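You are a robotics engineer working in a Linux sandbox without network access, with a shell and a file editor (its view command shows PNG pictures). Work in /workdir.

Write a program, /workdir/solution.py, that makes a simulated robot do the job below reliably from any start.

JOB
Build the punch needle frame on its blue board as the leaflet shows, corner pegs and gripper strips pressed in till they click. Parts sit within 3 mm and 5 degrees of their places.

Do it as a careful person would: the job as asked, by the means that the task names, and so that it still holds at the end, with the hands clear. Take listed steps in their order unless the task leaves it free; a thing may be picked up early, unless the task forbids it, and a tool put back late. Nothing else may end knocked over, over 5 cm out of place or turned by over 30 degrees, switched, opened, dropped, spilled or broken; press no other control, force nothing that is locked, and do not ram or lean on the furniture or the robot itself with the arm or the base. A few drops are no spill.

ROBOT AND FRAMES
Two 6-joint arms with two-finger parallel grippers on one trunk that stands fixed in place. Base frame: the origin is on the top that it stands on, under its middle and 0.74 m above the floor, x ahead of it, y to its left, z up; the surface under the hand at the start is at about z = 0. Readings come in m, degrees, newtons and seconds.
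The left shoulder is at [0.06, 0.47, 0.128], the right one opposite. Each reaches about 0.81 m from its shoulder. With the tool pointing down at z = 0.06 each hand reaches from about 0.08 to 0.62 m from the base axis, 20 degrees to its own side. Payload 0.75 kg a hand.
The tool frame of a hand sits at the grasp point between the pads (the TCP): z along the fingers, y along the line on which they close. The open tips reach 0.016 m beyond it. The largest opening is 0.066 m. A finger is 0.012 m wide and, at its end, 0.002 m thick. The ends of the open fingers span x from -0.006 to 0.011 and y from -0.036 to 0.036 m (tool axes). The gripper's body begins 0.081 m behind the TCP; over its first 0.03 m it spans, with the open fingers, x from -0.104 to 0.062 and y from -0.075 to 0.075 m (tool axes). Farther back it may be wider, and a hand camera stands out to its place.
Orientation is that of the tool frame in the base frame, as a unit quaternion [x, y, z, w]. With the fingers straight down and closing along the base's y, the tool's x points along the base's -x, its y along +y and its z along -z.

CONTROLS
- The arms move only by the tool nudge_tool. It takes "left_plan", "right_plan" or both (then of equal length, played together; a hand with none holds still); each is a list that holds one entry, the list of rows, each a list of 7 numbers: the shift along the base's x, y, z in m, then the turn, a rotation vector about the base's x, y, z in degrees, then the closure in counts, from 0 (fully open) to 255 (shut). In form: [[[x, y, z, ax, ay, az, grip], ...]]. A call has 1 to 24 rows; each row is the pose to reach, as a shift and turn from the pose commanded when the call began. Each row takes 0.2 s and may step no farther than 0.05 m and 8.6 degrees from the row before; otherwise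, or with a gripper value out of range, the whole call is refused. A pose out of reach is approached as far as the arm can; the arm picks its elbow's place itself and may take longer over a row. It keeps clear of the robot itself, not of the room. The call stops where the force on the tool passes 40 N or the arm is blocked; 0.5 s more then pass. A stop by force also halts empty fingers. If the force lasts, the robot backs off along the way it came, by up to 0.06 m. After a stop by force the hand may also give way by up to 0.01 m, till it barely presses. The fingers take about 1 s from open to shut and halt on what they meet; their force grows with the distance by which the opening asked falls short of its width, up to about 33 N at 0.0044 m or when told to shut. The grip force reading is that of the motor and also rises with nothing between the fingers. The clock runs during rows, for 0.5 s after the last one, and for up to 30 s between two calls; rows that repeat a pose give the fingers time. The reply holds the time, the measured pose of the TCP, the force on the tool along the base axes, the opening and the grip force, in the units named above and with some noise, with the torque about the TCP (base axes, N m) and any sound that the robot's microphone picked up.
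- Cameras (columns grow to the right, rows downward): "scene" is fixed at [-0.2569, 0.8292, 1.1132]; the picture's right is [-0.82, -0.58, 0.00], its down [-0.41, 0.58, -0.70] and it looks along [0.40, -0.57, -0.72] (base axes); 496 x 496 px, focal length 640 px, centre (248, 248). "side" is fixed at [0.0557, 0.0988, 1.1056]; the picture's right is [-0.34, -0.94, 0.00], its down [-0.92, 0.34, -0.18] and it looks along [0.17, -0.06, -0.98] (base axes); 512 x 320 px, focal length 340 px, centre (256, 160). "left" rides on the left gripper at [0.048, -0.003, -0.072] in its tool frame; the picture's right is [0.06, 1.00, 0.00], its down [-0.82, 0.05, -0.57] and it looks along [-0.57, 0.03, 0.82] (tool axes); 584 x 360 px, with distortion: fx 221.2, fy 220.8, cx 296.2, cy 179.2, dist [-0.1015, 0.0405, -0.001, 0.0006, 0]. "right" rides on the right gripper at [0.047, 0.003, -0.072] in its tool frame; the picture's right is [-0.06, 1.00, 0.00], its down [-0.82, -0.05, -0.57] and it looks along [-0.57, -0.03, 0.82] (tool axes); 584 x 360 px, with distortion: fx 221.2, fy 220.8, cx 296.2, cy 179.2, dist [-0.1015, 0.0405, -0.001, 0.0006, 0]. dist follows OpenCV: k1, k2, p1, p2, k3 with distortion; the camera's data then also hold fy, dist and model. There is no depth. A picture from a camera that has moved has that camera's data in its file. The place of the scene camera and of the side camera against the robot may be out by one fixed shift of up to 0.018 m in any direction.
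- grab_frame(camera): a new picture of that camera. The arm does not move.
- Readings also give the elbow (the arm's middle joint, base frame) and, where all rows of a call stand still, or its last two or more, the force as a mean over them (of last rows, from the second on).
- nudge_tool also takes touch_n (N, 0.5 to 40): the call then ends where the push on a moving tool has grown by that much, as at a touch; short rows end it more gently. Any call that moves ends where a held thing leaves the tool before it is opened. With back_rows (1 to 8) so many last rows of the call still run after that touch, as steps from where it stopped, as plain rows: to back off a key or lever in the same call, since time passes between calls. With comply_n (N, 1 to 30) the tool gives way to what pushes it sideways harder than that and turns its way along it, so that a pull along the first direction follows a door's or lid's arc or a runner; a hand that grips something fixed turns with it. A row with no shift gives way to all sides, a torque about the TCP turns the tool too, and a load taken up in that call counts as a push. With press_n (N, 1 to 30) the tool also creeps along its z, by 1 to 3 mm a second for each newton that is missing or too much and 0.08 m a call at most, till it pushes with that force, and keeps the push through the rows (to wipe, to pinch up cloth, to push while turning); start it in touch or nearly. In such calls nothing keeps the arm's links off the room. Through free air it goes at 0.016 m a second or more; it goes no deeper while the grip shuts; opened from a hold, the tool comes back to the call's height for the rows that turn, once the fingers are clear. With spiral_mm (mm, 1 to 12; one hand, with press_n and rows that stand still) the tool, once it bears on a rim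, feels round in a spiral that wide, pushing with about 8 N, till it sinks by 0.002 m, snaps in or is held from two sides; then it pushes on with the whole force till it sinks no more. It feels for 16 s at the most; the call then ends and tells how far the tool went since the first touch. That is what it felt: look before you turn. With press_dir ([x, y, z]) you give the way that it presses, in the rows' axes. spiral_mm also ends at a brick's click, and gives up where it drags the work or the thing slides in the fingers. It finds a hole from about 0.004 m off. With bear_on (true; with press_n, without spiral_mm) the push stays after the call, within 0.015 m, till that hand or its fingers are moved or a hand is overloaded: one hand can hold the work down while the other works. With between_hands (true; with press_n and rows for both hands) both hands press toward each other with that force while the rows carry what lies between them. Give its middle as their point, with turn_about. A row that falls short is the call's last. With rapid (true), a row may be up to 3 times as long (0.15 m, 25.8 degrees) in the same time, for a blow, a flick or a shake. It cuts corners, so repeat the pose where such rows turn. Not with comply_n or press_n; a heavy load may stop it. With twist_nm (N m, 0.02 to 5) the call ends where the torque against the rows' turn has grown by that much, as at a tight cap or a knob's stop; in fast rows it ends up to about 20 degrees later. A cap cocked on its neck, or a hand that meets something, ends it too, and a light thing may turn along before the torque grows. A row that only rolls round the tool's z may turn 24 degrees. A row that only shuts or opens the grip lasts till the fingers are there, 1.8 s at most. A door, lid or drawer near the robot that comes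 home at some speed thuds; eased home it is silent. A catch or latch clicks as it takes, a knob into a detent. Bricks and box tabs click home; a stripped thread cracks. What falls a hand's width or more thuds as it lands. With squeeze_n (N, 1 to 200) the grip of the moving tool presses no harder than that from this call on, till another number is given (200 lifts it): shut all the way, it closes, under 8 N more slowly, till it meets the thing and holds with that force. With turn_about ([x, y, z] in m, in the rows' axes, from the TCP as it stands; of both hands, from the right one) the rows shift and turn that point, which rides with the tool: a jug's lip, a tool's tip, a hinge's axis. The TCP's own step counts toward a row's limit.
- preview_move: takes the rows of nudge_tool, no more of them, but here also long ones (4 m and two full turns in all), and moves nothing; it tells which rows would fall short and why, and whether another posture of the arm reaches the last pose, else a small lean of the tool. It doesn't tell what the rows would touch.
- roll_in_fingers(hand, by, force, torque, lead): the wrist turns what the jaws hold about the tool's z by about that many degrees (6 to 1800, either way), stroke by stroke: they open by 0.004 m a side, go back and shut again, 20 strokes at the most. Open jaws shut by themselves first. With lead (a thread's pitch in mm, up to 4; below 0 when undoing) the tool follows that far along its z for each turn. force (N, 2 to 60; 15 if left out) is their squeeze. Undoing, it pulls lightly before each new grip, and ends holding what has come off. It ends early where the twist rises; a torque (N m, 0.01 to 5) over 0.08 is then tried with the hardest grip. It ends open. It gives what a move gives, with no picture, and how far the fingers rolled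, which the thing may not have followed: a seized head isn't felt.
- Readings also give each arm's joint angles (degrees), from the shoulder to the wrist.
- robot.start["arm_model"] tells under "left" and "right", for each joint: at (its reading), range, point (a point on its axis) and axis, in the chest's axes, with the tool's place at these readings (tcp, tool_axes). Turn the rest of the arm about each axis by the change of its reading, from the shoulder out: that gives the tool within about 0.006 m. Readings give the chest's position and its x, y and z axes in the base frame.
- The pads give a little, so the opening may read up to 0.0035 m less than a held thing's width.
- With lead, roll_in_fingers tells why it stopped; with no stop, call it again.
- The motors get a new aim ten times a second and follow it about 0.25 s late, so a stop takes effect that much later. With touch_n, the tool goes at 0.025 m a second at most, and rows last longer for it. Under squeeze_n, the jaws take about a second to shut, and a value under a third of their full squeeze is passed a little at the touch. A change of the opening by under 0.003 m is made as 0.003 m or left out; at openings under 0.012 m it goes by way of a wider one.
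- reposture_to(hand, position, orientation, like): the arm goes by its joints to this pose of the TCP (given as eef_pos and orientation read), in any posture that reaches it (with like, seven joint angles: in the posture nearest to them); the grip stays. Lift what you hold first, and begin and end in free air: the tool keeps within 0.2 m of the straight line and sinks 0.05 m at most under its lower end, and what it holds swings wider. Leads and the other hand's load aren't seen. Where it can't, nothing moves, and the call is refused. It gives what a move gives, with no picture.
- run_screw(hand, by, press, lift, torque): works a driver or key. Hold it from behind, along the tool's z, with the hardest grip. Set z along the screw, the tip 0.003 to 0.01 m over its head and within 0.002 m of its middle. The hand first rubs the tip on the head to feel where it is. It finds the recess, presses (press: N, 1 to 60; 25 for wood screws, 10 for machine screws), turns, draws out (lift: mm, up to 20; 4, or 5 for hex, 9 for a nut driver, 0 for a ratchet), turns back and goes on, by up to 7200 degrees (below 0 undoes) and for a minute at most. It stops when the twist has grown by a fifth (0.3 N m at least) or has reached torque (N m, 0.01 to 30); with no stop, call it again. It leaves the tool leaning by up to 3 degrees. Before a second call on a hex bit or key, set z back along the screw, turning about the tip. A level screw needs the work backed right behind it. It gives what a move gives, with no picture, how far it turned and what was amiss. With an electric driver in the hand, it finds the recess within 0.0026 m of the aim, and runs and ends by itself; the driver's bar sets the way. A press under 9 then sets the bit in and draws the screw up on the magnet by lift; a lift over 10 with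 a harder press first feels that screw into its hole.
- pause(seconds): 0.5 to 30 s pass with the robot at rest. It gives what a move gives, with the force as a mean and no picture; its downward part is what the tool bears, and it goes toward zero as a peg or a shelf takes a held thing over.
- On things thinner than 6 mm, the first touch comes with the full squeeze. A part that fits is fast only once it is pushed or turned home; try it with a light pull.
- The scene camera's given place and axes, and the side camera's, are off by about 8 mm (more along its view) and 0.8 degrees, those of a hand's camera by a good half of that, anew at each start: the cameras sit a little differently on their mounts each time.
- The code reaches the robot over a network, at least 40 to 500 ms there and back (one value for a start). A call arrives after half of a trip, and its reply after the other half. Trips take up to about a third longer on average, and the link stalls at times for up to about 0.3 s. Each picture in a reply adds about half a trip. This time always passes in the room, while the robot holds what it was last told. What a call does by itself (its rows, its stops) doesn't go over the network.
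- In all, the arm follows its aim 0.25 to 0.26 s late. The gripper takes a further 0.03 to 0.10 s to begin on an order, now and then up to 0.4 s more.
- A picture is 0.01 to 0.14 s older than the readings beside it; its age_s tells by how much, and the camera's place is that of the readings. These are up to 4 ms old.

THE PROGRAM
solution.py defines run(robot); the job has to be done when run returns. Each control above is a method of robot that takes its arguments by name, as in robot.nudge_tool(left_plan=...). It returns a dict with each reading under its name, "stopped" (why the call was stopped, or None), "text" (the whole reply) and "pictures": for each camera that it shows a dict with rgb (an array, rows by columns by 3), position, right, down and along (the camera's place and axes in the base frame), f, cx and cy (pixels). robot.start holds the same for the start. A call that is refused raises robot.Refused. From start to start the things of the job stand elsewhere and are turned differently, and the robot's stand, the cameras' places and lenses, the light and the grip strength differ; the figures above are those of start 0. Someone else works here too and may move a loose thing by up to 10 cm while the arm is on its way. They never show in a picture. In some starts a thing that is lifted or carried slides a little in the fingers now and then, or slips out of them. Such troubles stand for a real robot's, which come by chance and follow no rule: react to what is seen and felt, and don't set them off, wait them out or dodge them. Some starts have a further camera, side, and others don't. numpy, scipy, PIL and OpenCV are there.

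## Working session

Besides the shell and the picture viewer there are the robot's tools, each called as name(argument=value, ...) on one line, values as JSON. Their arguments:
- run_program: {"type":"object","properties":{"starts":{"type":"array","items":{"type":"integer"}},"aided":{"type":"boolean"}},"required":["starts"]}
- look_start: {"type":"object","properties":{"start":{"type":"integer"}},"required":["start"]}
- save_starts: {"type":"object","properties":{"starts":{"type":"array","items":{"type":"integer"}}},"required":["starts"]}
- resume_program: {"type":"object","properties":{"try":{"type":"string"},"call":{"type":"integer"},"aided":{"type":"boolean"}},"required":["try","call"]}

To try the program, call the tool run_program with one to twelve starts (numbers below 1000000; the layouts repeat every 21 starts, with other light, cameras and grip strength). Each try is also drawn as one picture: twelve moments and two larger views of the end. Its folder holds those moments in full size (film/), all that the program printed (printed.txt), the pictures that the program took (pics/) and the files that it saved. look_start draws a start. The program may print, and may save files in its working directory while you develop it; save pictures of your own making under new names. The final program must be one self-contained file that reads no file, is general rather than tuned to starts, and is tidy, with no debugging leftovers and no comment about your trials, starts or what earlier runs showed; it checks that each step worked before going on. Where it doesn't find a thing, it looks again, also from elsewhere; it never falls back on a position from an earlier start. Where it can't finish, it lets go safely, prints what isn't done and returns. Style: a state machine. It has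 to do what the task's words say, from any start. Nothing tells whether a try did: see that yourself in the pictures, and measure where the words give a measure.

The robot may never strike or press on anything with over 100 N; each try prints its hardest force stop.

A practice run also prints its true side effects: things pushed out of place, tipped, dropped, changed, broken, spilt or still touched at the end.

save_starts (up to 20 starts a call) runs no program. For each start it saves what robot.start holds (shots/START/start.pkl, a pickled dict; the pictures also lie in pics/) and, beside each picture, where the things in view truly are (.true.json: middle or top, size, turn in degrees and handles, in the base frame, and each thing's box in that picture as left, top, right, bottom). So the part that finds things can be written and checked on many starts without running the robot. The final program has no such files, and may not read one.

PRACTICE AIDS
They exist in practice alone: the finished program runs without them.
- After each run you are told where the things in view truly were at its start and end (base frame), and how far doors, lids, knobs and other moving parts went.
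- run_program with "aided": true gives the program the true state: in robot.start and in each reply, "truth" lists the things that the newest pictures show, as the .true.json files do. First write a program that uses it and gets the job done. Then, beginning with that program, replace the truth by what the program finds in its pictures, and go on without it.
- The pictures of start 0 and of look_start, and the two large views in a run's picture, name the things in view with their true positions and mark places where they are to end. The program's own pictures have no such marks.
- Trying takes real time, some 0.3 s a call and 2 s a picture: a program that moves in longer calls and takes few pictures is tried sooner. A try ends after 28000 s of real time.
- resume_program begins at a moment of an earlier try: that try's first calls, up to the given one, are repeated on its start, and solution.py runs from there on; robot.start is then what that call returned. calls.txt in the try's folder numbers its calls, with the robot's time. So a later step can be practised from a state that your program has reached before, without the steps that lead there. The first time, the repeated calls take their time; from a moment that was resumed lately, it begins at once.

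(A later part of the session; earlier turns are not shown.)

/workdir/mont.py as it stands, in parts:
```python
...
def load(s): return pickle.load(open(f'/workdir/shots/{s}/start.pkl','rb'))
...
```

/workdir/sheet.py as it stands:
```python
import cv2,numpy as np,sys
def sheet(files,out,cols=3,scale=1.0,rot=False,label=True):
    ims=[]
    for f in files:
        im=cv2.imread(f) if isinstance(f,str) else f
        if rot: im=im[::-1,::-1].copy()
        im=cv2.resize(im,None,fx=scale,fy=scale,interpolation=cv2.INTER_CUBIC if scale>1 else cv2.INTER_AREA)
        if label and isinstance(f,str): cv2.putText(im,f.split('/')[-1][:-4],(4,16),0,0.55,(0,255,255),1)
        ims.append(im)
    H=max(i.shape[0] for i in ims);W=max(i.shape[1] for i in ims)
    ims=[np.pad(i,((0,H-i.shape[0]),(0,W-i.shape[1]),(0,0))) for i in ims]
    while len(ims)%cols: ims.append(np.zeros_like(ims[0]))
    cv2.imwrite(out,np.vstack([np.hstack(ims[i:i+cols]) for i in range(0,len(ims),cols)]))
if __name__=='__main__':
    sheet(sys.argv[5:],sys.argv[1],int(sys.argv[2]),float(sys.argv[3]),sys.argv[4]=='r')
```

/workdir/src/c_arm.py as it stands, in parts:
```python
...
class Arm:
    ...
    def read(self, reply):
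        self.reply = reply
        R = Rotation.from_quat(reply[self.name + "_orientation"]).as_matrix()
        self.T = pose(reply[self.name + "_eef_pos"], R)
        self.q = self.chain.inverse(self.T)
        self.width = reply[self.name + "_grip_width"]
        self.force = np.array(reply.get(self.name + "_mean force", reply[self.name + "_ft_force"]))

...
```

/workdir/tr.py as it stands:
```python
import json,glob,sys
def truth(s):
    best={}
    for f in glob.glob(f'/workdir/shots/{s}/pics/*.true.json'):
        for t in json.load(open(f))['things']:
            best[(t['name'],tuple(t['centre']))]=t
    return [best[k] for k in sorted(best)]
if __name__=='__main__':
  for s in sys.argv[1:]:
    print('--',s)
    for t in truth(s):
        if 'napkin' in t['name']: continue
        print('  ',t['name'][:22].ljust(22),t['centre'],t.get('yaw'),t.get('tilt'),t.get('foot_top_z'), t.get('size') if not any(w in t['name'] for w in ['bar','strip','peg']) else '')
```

View /workdir/v/a.png

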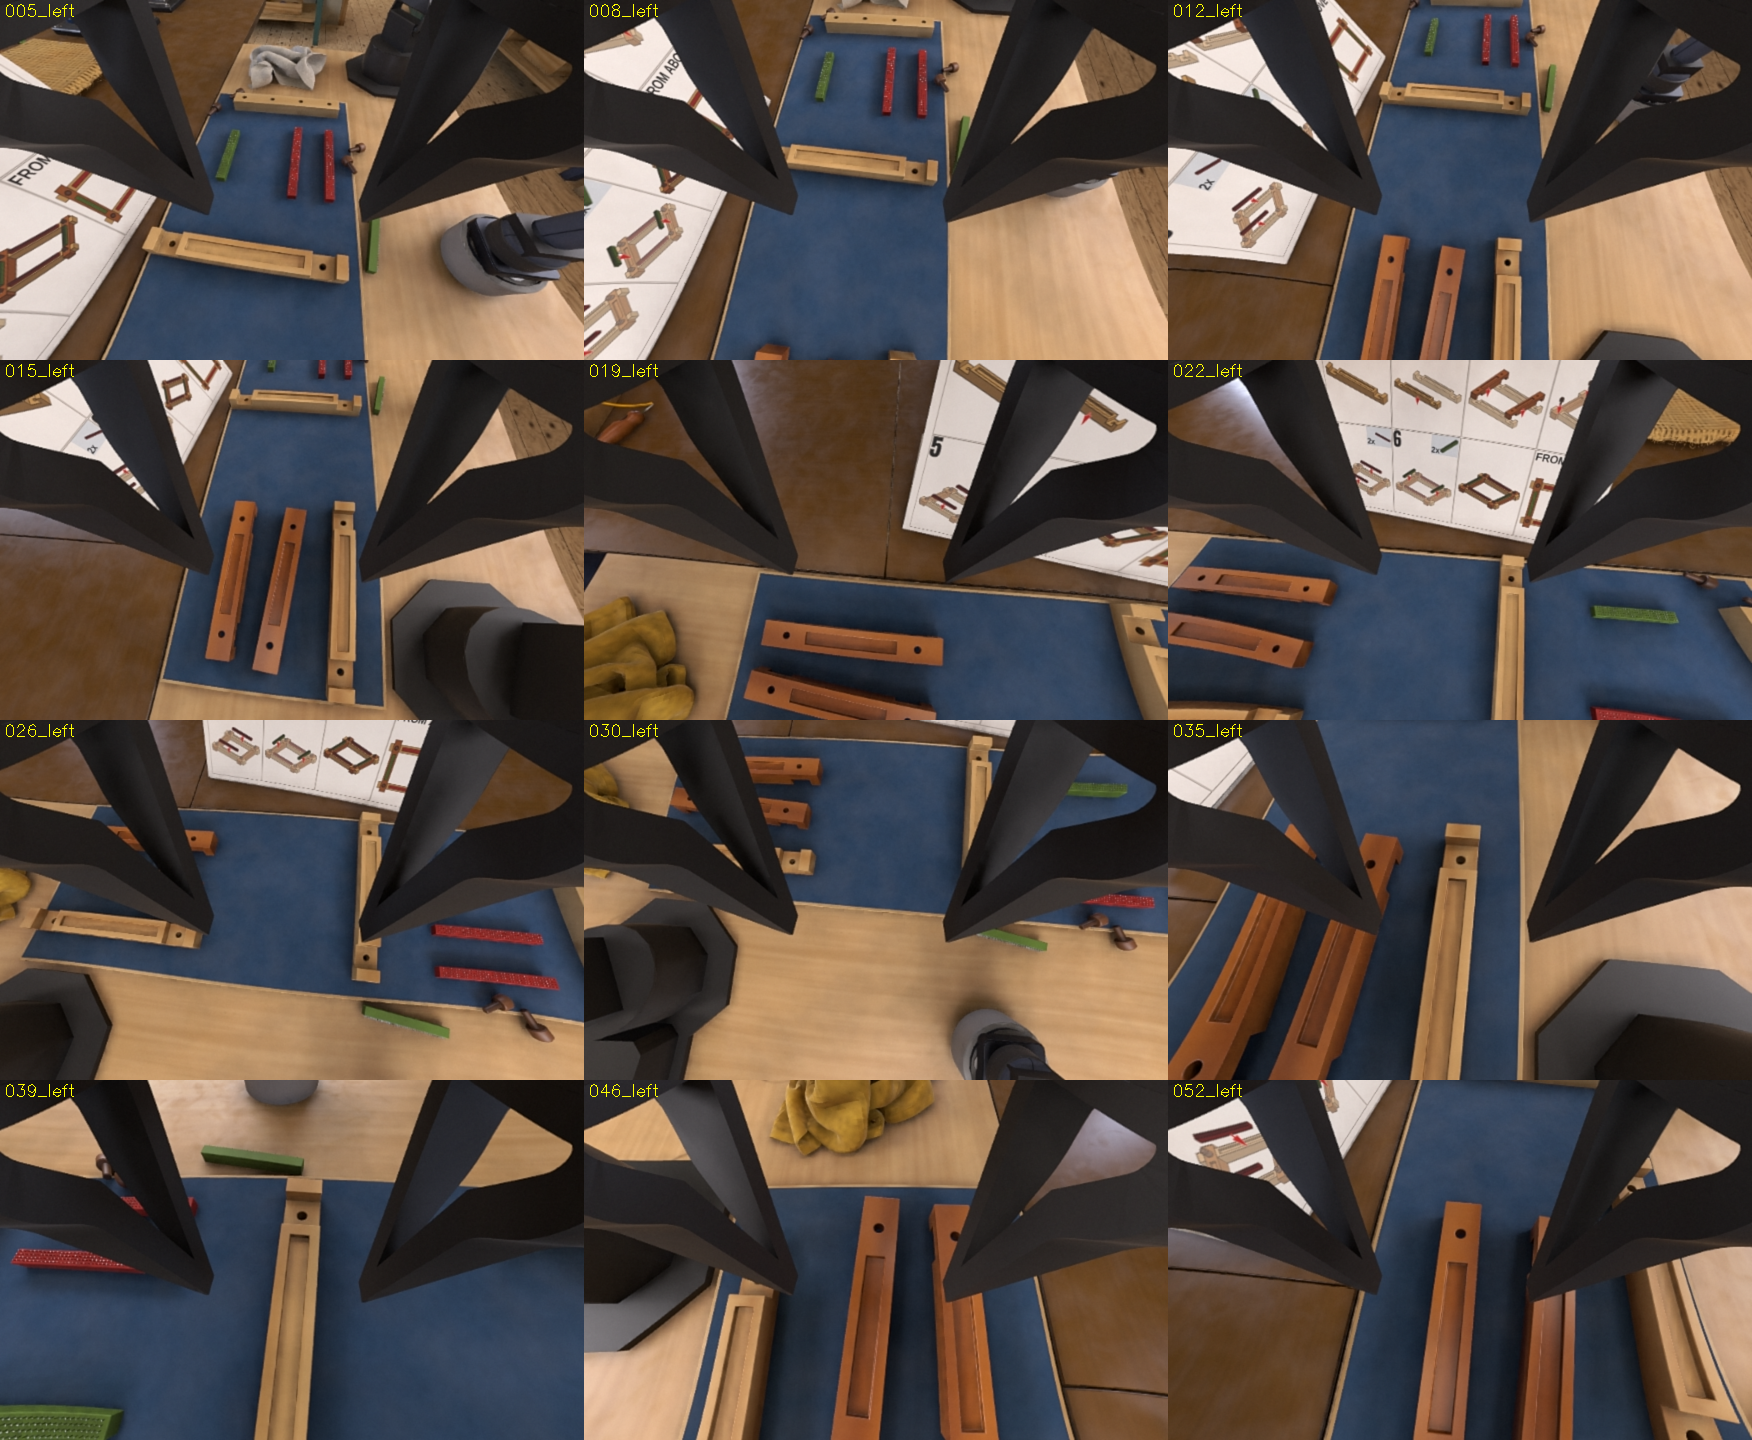

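View /workdir/v/b.png

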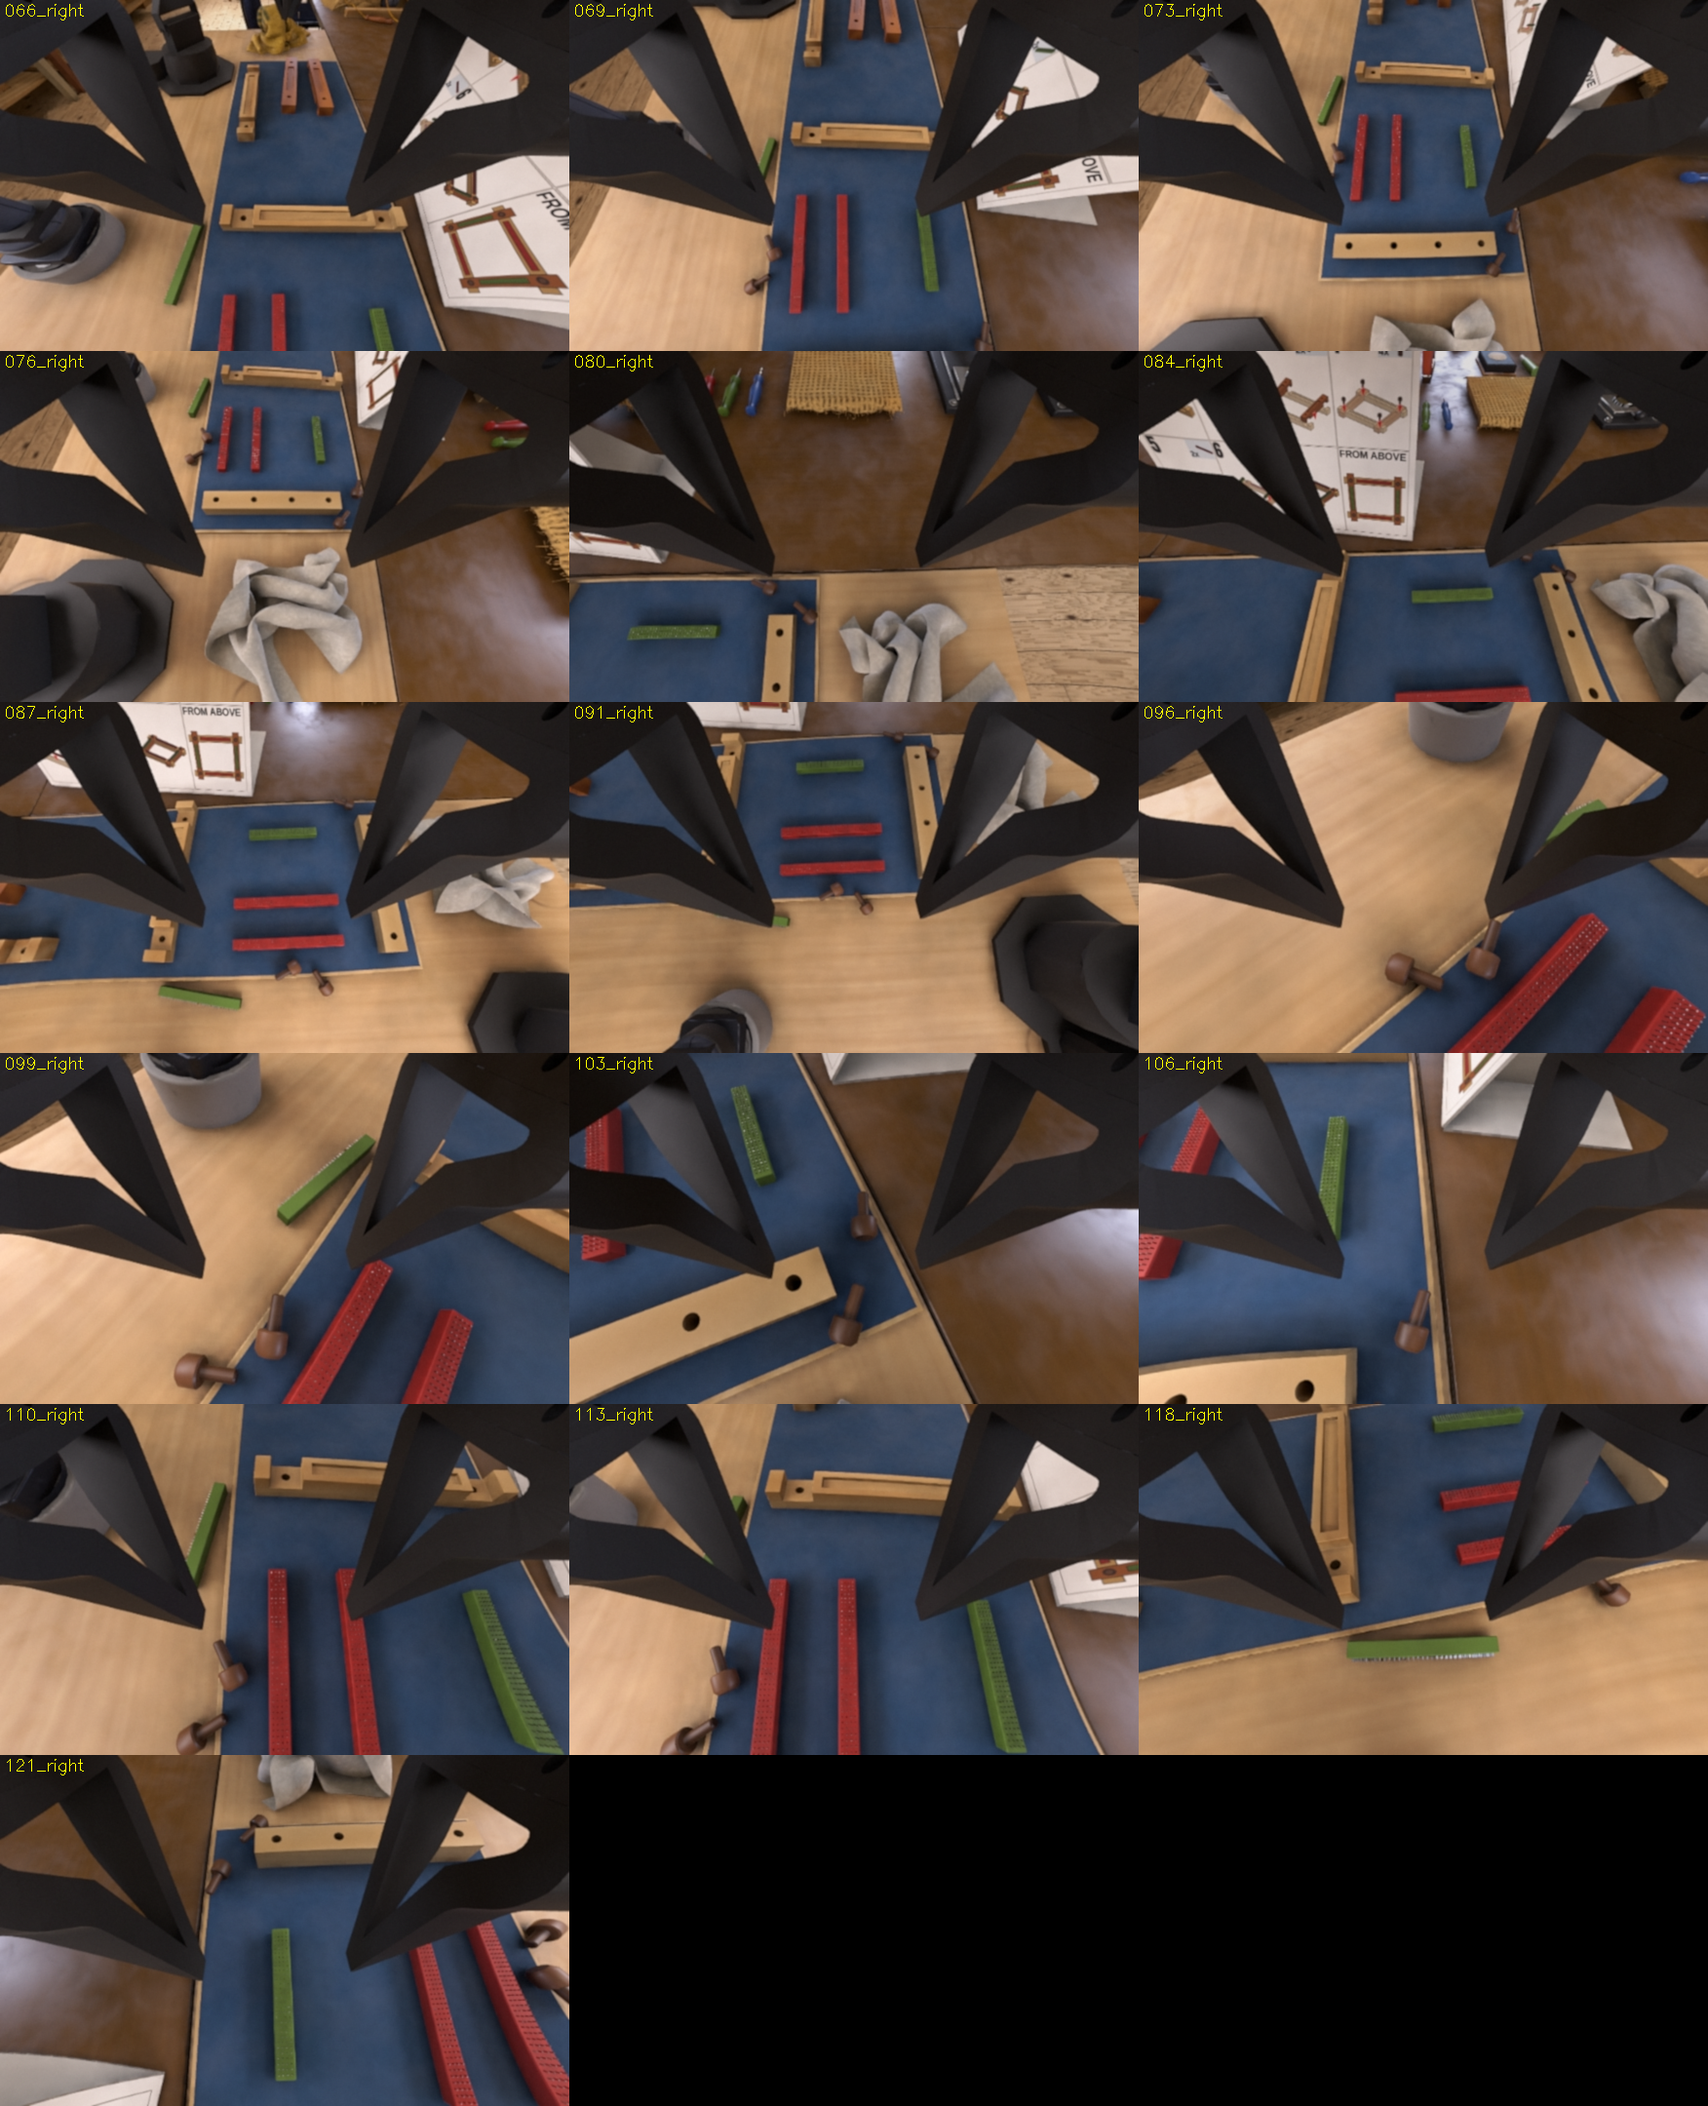

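run_program(starts=[42,58,61,45,50,59])

```text
start 42: the program ran to its end; ended at 174 s after 111 calls; force stops 0; side effects: none; picture: runs/008_start42/film.png
truly, at the start (base frame, m): long frame bar middle [0.199, 0.273, 0.02], turned 66.0 degrees; short frame bar middle [0.307, 0.335, 0.02], turned -90.0 degrees; short frame bar middle [0.424, 0.396, 0.02], turned -98.0 degrees; long gripper strip middle [0.226, -0.211, 0.015], turned 81.0 degrees; long gripper strip middle [0.275, -0.19, 0.015], turned -90.0 degrees; short gripper strip middle [0.333, -0.19, 0.015], turned -90.0 degrees; short gripper strip middle [0.442, -0.288, 0.015], turned 76.0 degrees; corner peg middle [0.156, -0.187, 0.009], turned 137.0 degrees; corner peg middle [0.275, -0.33, 0.028], turned -90.0 degrees; corner peg middle [0.302, -0.293, 0.017], turned 84.0 degrees; corner peg middle [0.347, -0.294, 0.017], turned 165.0 degrees; long frame bar middle [0.422, 0.059, 0.02], turned -78.0 degrees; frame kit board middle [0.317, 0.055, 0.016], turned -90.0 degrees; frame leaflet middle [0.592, 0.037, 0.133], turned -92.0 degrees; cream napkin middle [0.327, -0.492, 0.022], its own corners [[0.408, -0.422, 0.001], [0.369, -0.543, 0.001], [0.342, -0.607, 0.001], [0.297, -0.437, 0.045]], 24% lying open
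truly, at the end (base frame, m): long frame bar middle [0.199, 0.273, 0.02], turned 66.0 degrees; short frame bar middle [0.307, 0.335, 0.02], turned -90.0 degrees; short frame bar middle [0.424, 0.396, 0.02], turned -98.0 degrees; long gripper strip middle [0.226, -0.211, 0.015], turned 81.0 degrees; long gripper strip middle [0.275, -0.19, 0.015], turned -90.0 degrees; short gripper strip middle [0.333, -0.19, 0.015], turned -90.0 degrees; short gripper strip middle [0.442, -0.288, 0.015], turned 76.0 degrees; corner peg middle [0.156, -0.187, 0.009], turned 137.0 degrees; corner peg middle [0.275, -0.33, 0.028], turned -90.0 degrees; corner peg middle [0.302, -0.293, 0.017], turned 84.0 degrees; corner peg middle [0.347, -0.294, 0.017], turned 165.0 degrees; long frame bar middle [0.422, 0.059, 0.02], turned -78.0 degrees; cream napkin middle [0.327, -0.492, 0.022], its own corners [[0.408, -0.422, 0.001], [0.369, -0.543, 0.001], [0.342, -0.607, 0.001], [0.297, -0.437, 0.045]], 24% lying open; frame kit board middle [0.317, 0.055, 0.016], turned -90.0 degrees; yellow t-shirt middle [0.286, 0.63, 0.032], its own corners (two of the hem, then the upper outer ends) [[0.29, 0.551, 0.001], [0.282, 0.623, 0.001], [0.384, 0.679, 0.001], [0.209, 0.575, 0.001]], the middle of its top edge [0.308, 0.714, 0.005], 20% lying open; frame leaflet middle [0.592, 0.037, 0.133], turned -92.0 degrees

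start 58: the program ran to its end; ended at 183 s after 107 calls; force stops 0; side effects: none; picture: runs/008_start58/film.png
truly, at the start (base frame, m): long frame bar middle [0.128, 0.179, 0.017], turned 127.0 degrees; short frame bar middle [0.307, 0.185, 0.02], turned -90.0 degrees; short frame bar middle [0.393, 0.228, 0.02], turned 76.0 degrees; long gripper strip middle [0.231, -0.359, 0.015], turned -84.0 degrees; long gripper strip middle [0.275, -0.34, 0.015], turned -90.0 degrees; short gripper strip middle [0.255, -0.186, 0.015], turned -140.0 degrees; short gripper strip middle [0.436, -0.542, 0.007], turned -2.0 degrees; corner peg middle [0.207, -0.505, 0.017], turned 152.0 degrees; corner peg middle [0.153, -0.34, 0.009], turned -126.0 degrees; corner peg middle [0.291, -0.528, 0.012], turned -84.0 degrees; corner peg middle [0.439, -0.375, 0.017], turned -138.0 degrees; long frame bar middle [0.375, -0.06, 0.02], turned -88.0 degrees; yellow t-shirt middle [0.286, 0.48, 0.032], its own corners (two of the hem, then the upper outer ends) [[0.29, 0.401, 0.001], [0.282, 0.473, 0.001], [0.384, 0.529, 0.001], [0.209, 0.425, 0.001]], the middle of its top edge [0.308, 0.564, 0.005], 20% lying open; cream napkin middle [0.327, -0.642, 0.022], its own corners [[0.408, -0.572, 0.001], [0.369, -0.693, 0.001], [0.342, -0.757, 0.001], [0.296, -0.587, 0.046]], 24% lying open; frame kit board middle [0.317, -0.095, 0.016], turned -90.0 degrees; frame leaflet middle [0.6, -0.138, 0.133], turned -92.0 degrees
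truly, at the end (base frame, m): long frame bar middle [0.128, 0.179, 0.017], turned 127.0 degrees; short frame bar middle [0.307, 0.185, 0.02], turned -90.0 degrees; short frame bar middle [0.393, 0.228, 0.02], turned 76.0 degrees; long gripper strip middle [0.231, -0.359, 0.015], turned -84.0 degrees; long gripper strip middle [0.275, -0.34, 0.015], turned -90.0 degrees; short gripper strip middle [0.255, -0.186, 0.015], turned -140.0 degrees; short gripper strip middle [0.436, -0.542, 0.007], turned -2.0 degrees; corner peg middle [0.207, -0.505, 0.017], turned 152.0 degrees; corner peg middle [0.153, -0.34, 0.009], turned -126.0 degrees; corner peg middle [0.291, -0.528, 0.012], turned -84.0 degrees; corner peg middle [0.439, -0.375, 0.017], turned -138.0 degrees; long frame bar middle [0.375, -0.06, 0.02], turned -88.0 degrees; yellow t-shirt middle [0.286, 0.48, 0.032], its own corners (two of the hem, then the upper outer ends) [[0.29, 0.401, 0.001], [0.282, 0.473, 0.001], [0.384, 0.529, 0.001], [0.209, 0.425, 0.001]], the middle of its top edge [0.308, 0.564, 0.005], 20% lying open; frame kit board middle [0.317, -0.095, 0.016], turned -90.0 degrees; frame leaflet middle [0.6, -0.138, 0.133], turned -92.0 degrees; cream napkin middle [0.327, -0.642, 0.022], its own corners [[0.408, -0.572, 0.001], [0.369, -0.693, 0.001], [0.342, -0.757, 0.001], [0.296, -0.587, 0.046]], 24% lying open

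start 61: the program crashed; ended at 119 s after 80 calls; force stops 0; side effects: none; picture: runs/008_start61/film.png
truly, at the start (base frame, m): long frame bar middle [0.231, 0.332, 0.02], turned -93.0 degrees; short frame bar middle [0.307, 0.285, 0.02], turned -90.0 degrees; short frame bar middle [0.424, 0.358, 0.02], turned -49.0 degrees; long gripper strip middle [0.16, -0.303, 0.014], turned 15.0 degrees; long gripper strip middle [0.275, -0.26, 0.015], turned -90.0 degrees; short gripper strip middle [0.162, -0.152, 0.013], turned -55.0 degrees; short gripper strip middle [0.464, -0.276, 0.015], turned -59.0 degrees; corner peg middle [0.154, -0.364, 0.007], turned -170.0 degrees; corner peg middle [0.273, -0.43, 0.017], turned 19.0 degrees; corner peg middle [0.384, -0.22, 0.017], turned 173.0 degrees; corner peg middle [0.447, -0.414, 0.017], turned 117.0 degrees; long frame bar middle [0.338, 0.033, 0.02], turned 19.0 degrees; frame kit board middle [0.317, 0.005, 0.016], turned -90.0 degrees; frame leaflet middle [0.598, 0.008, 0.133], turned -93.0 degrees; cream napkin middle [0.327, -0.542, 0.022], its own corners [[0.408, -0.472, 0.001], [0.369, -0.593, 0.001], [0.342, -0.657, 0.001], [0.297, -0.487, 0.045]], 24% lying open
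truly, at the end (base frame, m): long frame bar middle [0.231, 0.332, 0.02], turned -93.0 degrees; short frame bar middle [0.307, 0.285, 0.02], turned -90.0 degrees; short frame bar middle [0.424, 0.358, 0.02], turned -49.0 degrees; long gripper strip middle [0.16, -0.303, 0.014], turned 15.0 degrees; long gripper strip middle [0.275, -0.26, 0.015], turned -90.0 degrees; short gripper strip middle [0.162, -0.152, 0.013], turned -55.0 degrees; short gripper strip middle [0.464, -0.276, 0.015], turned -59.0 degrees; corner peg middle [0.154, -0.364, 0.007], turned -170.0 degrees; corner peg middle [0.273, -0.43, 0.017], turned 19.0 degrees; corner peg middle [0.384, -0.22, 0.017], turned 173.0 degrees; corner peg middle [0.447, -0.414, 0.017], turned 117.0 degrees; long frame bar middle [0.338, 0.033, 0.02], turned 19.0 degrees; cream napkin middle [0.327, -0.542, 0.022], its own corners [[0.408, -0.472, 0.001], [0.369, -0.593, 0.001], [0.342, -0.657, 0.001], [0.297, -0.487, 0.045]], 24% lying open; yellow t-shirt middle [0.286, 0.58, 0.032], its own corners (two of the hem, then the upper outer ends) [[0.29, 0.501, 0.001], [0.282, 0.573, 0.001], [0.384, 0.629, 0.001], [0.209, 0.525, 0.001]], the middle of its top edge [0.308, 0.664, 0.005], 20% lying open; frame kit board middle [0.317, 0.005, 0.016], turned -90.0 degrees; frame leaflet middle [0.598, 0.008, 0.133], turned -93.0 degrees
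Traceback (most recent call last):
  File "solution.py", line 263, in run
    if a.chain.margin(T)>0 and abs(a.chain.inverse(T)[5])<2.2 and norm(T[:2,3])>.16: shot(a,T);break
                                                                                     ~~~~^^^^^
  File "solution.py", line 251, in shot
    if not a.travel(way): print('stopped',a.reply['stopped'])
           ~~~~~~~~^^^^^
  File "solution.py", line 214, in travel
    if self.follow(part, **options)["stopped"]:
       ~~~~~~~~~~~^^^^^^^^^^^^^^^^^
  File "solution.py", line 192, in follow
    reply = self.send(steps + steps[-1:] * hold, **options)
  File "solution.py", line 175, in send
    self.read(self.robot.nudge_tool(**{self.name + "_plan": [rows]}, **options))
              ~~~~~~~~~~~~~~~~~~~~~^^^^^^^^^^^^^^^^^^^^^^^^^^^^^^^^^^^^^^^^^^^^
  File "solution.py", line 234, in f
    r=getattr(s.r,name)(**kw); s.put(name,kw,r)
Refused: row 1 steps farther than a row can; nothing moved

start 45: the program ran to its end; ended at 155 s after 108 calls; force stops 0; side effects: none; picture: runs/008_start45/film.png
truly, at the start (base frame, m): long frame bar middle [0.217, 0.239, 0.02], turned -91.0 degrees; short frame bar middle [0.307, 0.285, 0.02], turned -90.0 degrees; short frame bar middle [0.38, 0.312, 0.02], turned -78.0 degrees; long gripper strip middle [0.171, -0.265, 0.015], turned -10.0 degrees; long gripper strip middle [0.275, -0.24, 0.015], turned -90.0 degrees; short gripper strip middle [0.325, -0.3, 0.015], turned 96.0 degrees; short gripper strip middle [0.372, -0.24, 0.015], turned -89.0 degrees; corner peg middle [0.248, -0.345, 0.017], turned 143.0 degrees; corner peg middle [0.181, -0.343, 0.017], turned 93.0 degrees; corner peg middle [0.37, -0.34, 0.017], turned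 142.0 degrees; corner peg middle [0.413, -0.333, 0.017], turned 71.0 degrees; long frame bar middle [0.361, 0.038, 0.02], turned -115.0 degrees; frame kit board middle [0.317, 0.005, 0.016], turned -90.0 degrees; frame leaflet middle [0.603, -0.047, 0.133], turned -95.0 degrees; cream napkin middle [0.327, -0.542, 0.022], its own corners [[0.408, -0.472, 0.001], [0.369, -0.593, 0.001], [0.342, -0.657, 0.001], [0.297, -0.487, 0.045]], 24% lying open
truly, at the end (base frame, m): long frame bar middle [0.217, 0.239, 0.02], turned -91.0 degrees; short frame bar middle [0.307, 0.285, 0.02], turned -90.0 degrees; short frame bar middle [0.38, 0.312, 0.02], turned -78.0 degrees; long gripper strip middle [0.171, -0.265, 0.015], turned -10.0 degrees; long gripper strip middle [0.275, -0.24, 0.015], turned -90.0 degrees; short gripper strip middle [0.325, -0.3, 0.015], turned 96.0 degrees; short gripper strip middle [0.372, -0.24, 0.015], turned -89.0 degrees; corner peg middle [0.248, -0.345, 0.017], turned 143.0 degrees; corner peg middle [0.181, -0.343, 0.017], turned 93.0 degrees; corner peg middle [0.37, -0.34, 0.017], turned 142.0 degrees; corner peg middle [0.423, -0.276, 0.017], turned 107.0 degrees; long frame bar middle [0.361, 0.038, 0.02], turned -115.0 degrees; cream napkin middle [0.327, -0.542, 0.022], its own corners [[0.408, -0.472, 0.001], [0.369, -0.593, 0.001], [0.342, -0.657, 0.001], [0.297, -0.487, 0.045]], 24% lying open; yellow t-shirt middle [0.286, 0.58, 0.032], its own corners (two of the hem, then the upper outer ends) [[0.29, 0.501, 0.001], [0.282, 0.573, 0.001], [0.384, 0.629, 0.001], [0.209, 0.525, 0.001]], the middle of its top edge [0.308, 0.664, 0.005], 20% lying open; frame kit board middle [0.317, 0.005, 0.016], turned -90.0 degrees; frame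 leaflet middle [0.603, -0.047, 0.133], turned -95.0 degrees

start 50: the program ran to its end; ended at 197 s after 110 calls; force stops 0; side effects: none; picture: runs/008_start50/film.png
truly, at the start (base frame, m): long frame bar middle [0.216, 0.348, 0.02], turned -86.0 degrees; short frame bar middle [0.307, 0.385, 0.02], turned -90.0 degrees; short frame bar middle [0.465, 0.411, 0.02], turned -16.0 degrees; long gripper strip middle [0.16, -0.242, 0.014], turned -145.0 degrees; long gripper strip middle [0.281, -0.19, 0.015], turned 64.0 degrees; short gripper strip middle [0.239, 0.026, 0.015], turned -149.0 degrees; short gripper strip middle [0.4, -0.167, 0.015], turned 137.0 degrees; corner peg middle [0.123, -0.155, 0.009], turned -124.0 degrees; corner peg middle [0.132, -0.319, 0.009], turned -26.0 degrees; corner peg middle [0.429, -0.265, 0.017], turned 92.0 degrees; corner peg middle [0.452, -0.35, 0.009], turned -87.0 degrees; long frame bar middle [0.435, 0.075, 0.02], turned -87.0 degrees; frame kit board middle [0.317, 0.105, 0.016], turned -90.0 degrees; cream napkin middle [0.327, -0.442, 0.022], its own corners [[0.408, -0.372, 0.001], [0.369, -0.493, 0.001], [0.342, -0.557, 0.001], [0.297, -0.387, 0.045]], 24% lying open; frame leaflet middle [0.602, 0.057, 0.133], turned -94.0 degrees
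truly, at the end (base frame, m): long frame bar middle [0.216, 0.348, 0.02], turned -86.0 degrees; short frame bar middle [0.307, 0.385, 0.02], turned -90.0 degrees; short frame bar middle [0.465, 0.411, 0.02], turned -16.0 degrees; long gripper strip middle [0.16, -0.242, 0.014], turned -145.0 degrees; long gripper strip middle [0.281, -0.19, 0.015], turned 64.0 degrees; short gripper strip middle [0.239, 0.026, 0.015], turned -149.0 degrees; short gripper strip middle [0.4, -0.167, 0.015], turned 137.0 degrees; corner peg middle [0.123, -0.155, 0.009], turned -124.0 degrees; corner peg middle [0.132, -0.319, 0.009], turned -26.0 degrees; corner peg middle [0.429, -0.265, 0.017], turned 92.0 degrees; corner peg middle [0.452, -0.35, 0.009], turned -87.0 degrees; long frame bar middle [0.435, 0.075, 0.02], turned -87.0 degrees; cream napkin middle [0.327, -0.442, 0.022], its own corners [[0.408, -0.372, 0.001], [0.369, -0.493, 0.001], [0.342, -0.557, 0.001], [0.297, -0.387, 0.045]], 24% lying open; frame kit board middle [0.317, 0.105, 0.016], turned -90.0 degrees; frame leaflet middle [0.602, 0.057, 0.133], turned -94.0 degrees; yellow t-shirt middle [0.286, 0.68, 0.032], its own corners (two of the hem, then the upper outer ends) [[0.29, 0.601, 0.001], [0.282, 0.673, 0.001], [0.384, 0.729, 0.001], [0.209, 0.625, 0.001]], the middle of its top edge [0.308, 0.764, 0.005], 20% lying open

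start 59: the program ran to its end; ended at 171 s after 111 calls; force stops 0; side effects: none; picture: runs/008_start59/film.png
truly, at the start (base frame, m): long frame bar middle [0.232, 0.395, 0.02], turned -90.0 degrees; short frame bar middle [0.286, 0.308, 0.02], turned 91.0 degrees; short frame bar middle [0.408, 0.456, 0.02], turned 75.0 degrees; long gripper strip middle [0.122, -0.152, 0.012], turned 5.0 degrees; long gripper strip middle [0.279, -0.128, 0.015], turned -90.0 degrees; short gripper strip middle [0.186, 0.007, 0.015], turned 110.0 degrees; short gripper strip middle [0.391, -0.14, 0.015], turned -90.0 degrees; corner peg middle [0.15, -0.282, 0.009], turned -127.0 degrees; corner peg middle [0.151, -0.313, 0.009], turned 127.0 degrees; corner peg middle [0.431, -0.235, 0.017], turned 20.0 degrees; corner peg middle [0.437, -0.184, 0.017], turned -97.0 degrees; long frame bar middle [0.419, 0.112, 0.02], turned -78.0 degrees; frame kit board middle [0.317, 0.105, 0.016], turned -90.0 degrees; frame leaflet middle [0.622, 0.112, 0.133], turned -91.0 degrees; cream napkin middle [0.327, -0.442, 0.022], its own corners [[0.408, -0.372, 0.001], [0.369, -0.493, 0.001], [0.342, -0.557, 0.001], [0.297, -0.387, 0.045]], 24% lying open
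truly, at the end (base frame, m): long frame bar middle [0.232, 0.395, 0.02], turned -90.0 degrees; short frame bar middle [0.286, 0.308, 0.02], turned 91.0 degrees; short frame bar middle [0.408, 0.456, 0.02], turned 75.0 degrees; long gripper strip middle [0.122, -0.152, 0.012], turned 5.0 degrees; long gripper strip middle [0.279, -0.128, 0.015], turned -90.0 degrees; short gripper strip middle [0.186, 0.007, 0.015], turned 110.0 degrees; short gripper strip middle [0.391, -0.14, 0.015], turned -90.0 degrees; corner peg middle [0.15, -0.282, 0.009], turned -127.0 degrees; corner peg middle [0.151, -0.313, 0.009], turned 127.0 degrees; corner peg middle [0.431, -0.235, 0.017], turned 20.0 degrees; corner peg middle [0.437, -0.184, 0.017], turned -97.0 degrees; long frame bar middle [0.419, 0.112, 0.02], turned -78.0 degrees; cream napkin middle [0.327, -0.442, 0.022], its own corners [[0.408, -0.372, 0.001], [0.369, -0.493, 0.001], [0.342, -0.557, 0.001], [0.297, -0.387, 0.045]], 24% lying open; frame kit board middle [0.317, 0.105, 0.016], turned -90.0 degrees; frame leaflet middle [0.622, 0.112, 0.133], turned -91.0 degrees; yellow t-shirt middle [0.286, 0.68, 0.032], its own corners (two of the hem, then the upper outer ends) [[0.29, 0.601, 0.001], [0.282, 0.673, 0.001], [0.384, 0.729, 0.001], [0.209, 0.625, 0.001]], the middle of its top edge [0.308, 0.764, 0.005], 20% lying open
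```

```bash
cd /workdir; export OMP_NUM_THREADS=1; python3 - <<'E'
import pickle,numpy as np,cv2
np.set_printoptions(suppress=True,precision=4,linewidth=200)
f,E=pickle.load(open('cal/finger.pkl','rb'));print(f,E.mean(0),E[0:48:2].mean(0),E[1:48:2].mean(0))
from sheet import sheet
a=cv2.imread('runs/007_start43/pics/096_right.png')[::-1,::-1][215:325,235:385]
b=cv2.imread('runs/007_start43/pics/118_right.png')[::-1,::-1][200:310,200:380]
c=cv2.imread('runs/007_start43/pics/096_right.png')[::-1,::-1][205:345,400:584]
sheet([a,b,c],'v/a.png',3,3)
E
cat > dev/util.py <<'E'
import sys,pickle,cv2,numpy as np,glob,os
sys.path.insert(0,'/workdir')
from sheet import sheet
from tr import truth
np.set_printoptions(suppress=True,precision=3,linewidth=200)
def rundir(r): return r if os.path.isdir(r) else glob.glob('/workdir/runs/'+r+'*')[0]
def readlog(r,name='log.pkl'):
    L=[];f=open(rundir(r)+'/'+name,'rb')
    while True:
        try:L.append(pickle.load(f))
        except (EOFError,pickle.UnpicklingError): return L
def frames(r):
    """(n, hand, picture dict, last reading)"""
    d=rundir(r);last=None;out=[]
    for n,name,kw,rep in readlog(r):
        if 'left_eef_pos' in rep:last=rep
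        if name in('grab_frame','start'):
            for h,p in rep['pictures'].items():
                if h in('left','right'): out.append((n,h,dict(p,n=n,rgb=cv2.imread(f'{d}/pics/{n:03d}_{h}.png')[:,:,::-1].copy()),last))
    return out
def lib(*mods):
    import types
    m=types.ModuleType('sol');sys.modules['sol']=m
    for f in sorted(glob.glob('/workdir/src/*.py')):
        if not mods or os.path.basename(f)[0] in mods: exec(compile(open(f).read(),f,'exec'),m.__dict__)
    return m
E
python3 - <<'E'
import sys;sys.path.insert(0,'/workdir/dev')
from util import *
L=readlog('008_start61');r=L[-1][3];print(L[-1][:2],r.keys()); r=L[-2][3];print(r['right_eef_pos'],r['right_joint angles'],r['right_orientation'])
E
```

```text
[ 0.0084 -0.0014  0.0155 -0.0001 -0.3668  0.1033  0.002   0.1993  0.4381  0.0154] [-0.0002 -0.0002  0.     -0.0013 -0.0001  0.0013] [ 0.0002 -0.0005 -0.001  -0.0024  0.0001 -0.0008] [-0.0004 -0.0003  0.001  -0.0007 -0.0006  0.0022]
(79, 'nudge_tool') dict_keys(['stopped', 'text', 't', 'left_eef_pos', 'left_orientation', 'left_ft_force', 'left_ft_torque', 'left_grip_width', 'left_finger_force', 'left_joint angles', 'left_elbow', 'right_eef_pos', 'right_orientation', 'right_ft_force', 'right_ft_torque', 'right_grip_width', 'right_finger_force', 'right_joint angles', 'right_elbow', 'right hand out of reach, approached as far as the arm can', "right joints allow a turn about the tool's z of", 'chest position', 'chest axes', 'pictures'])Traceback (most recent call last):
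  File "<stdin>", line 3, in <module>
KeyError: 'right_eef_pos'
```

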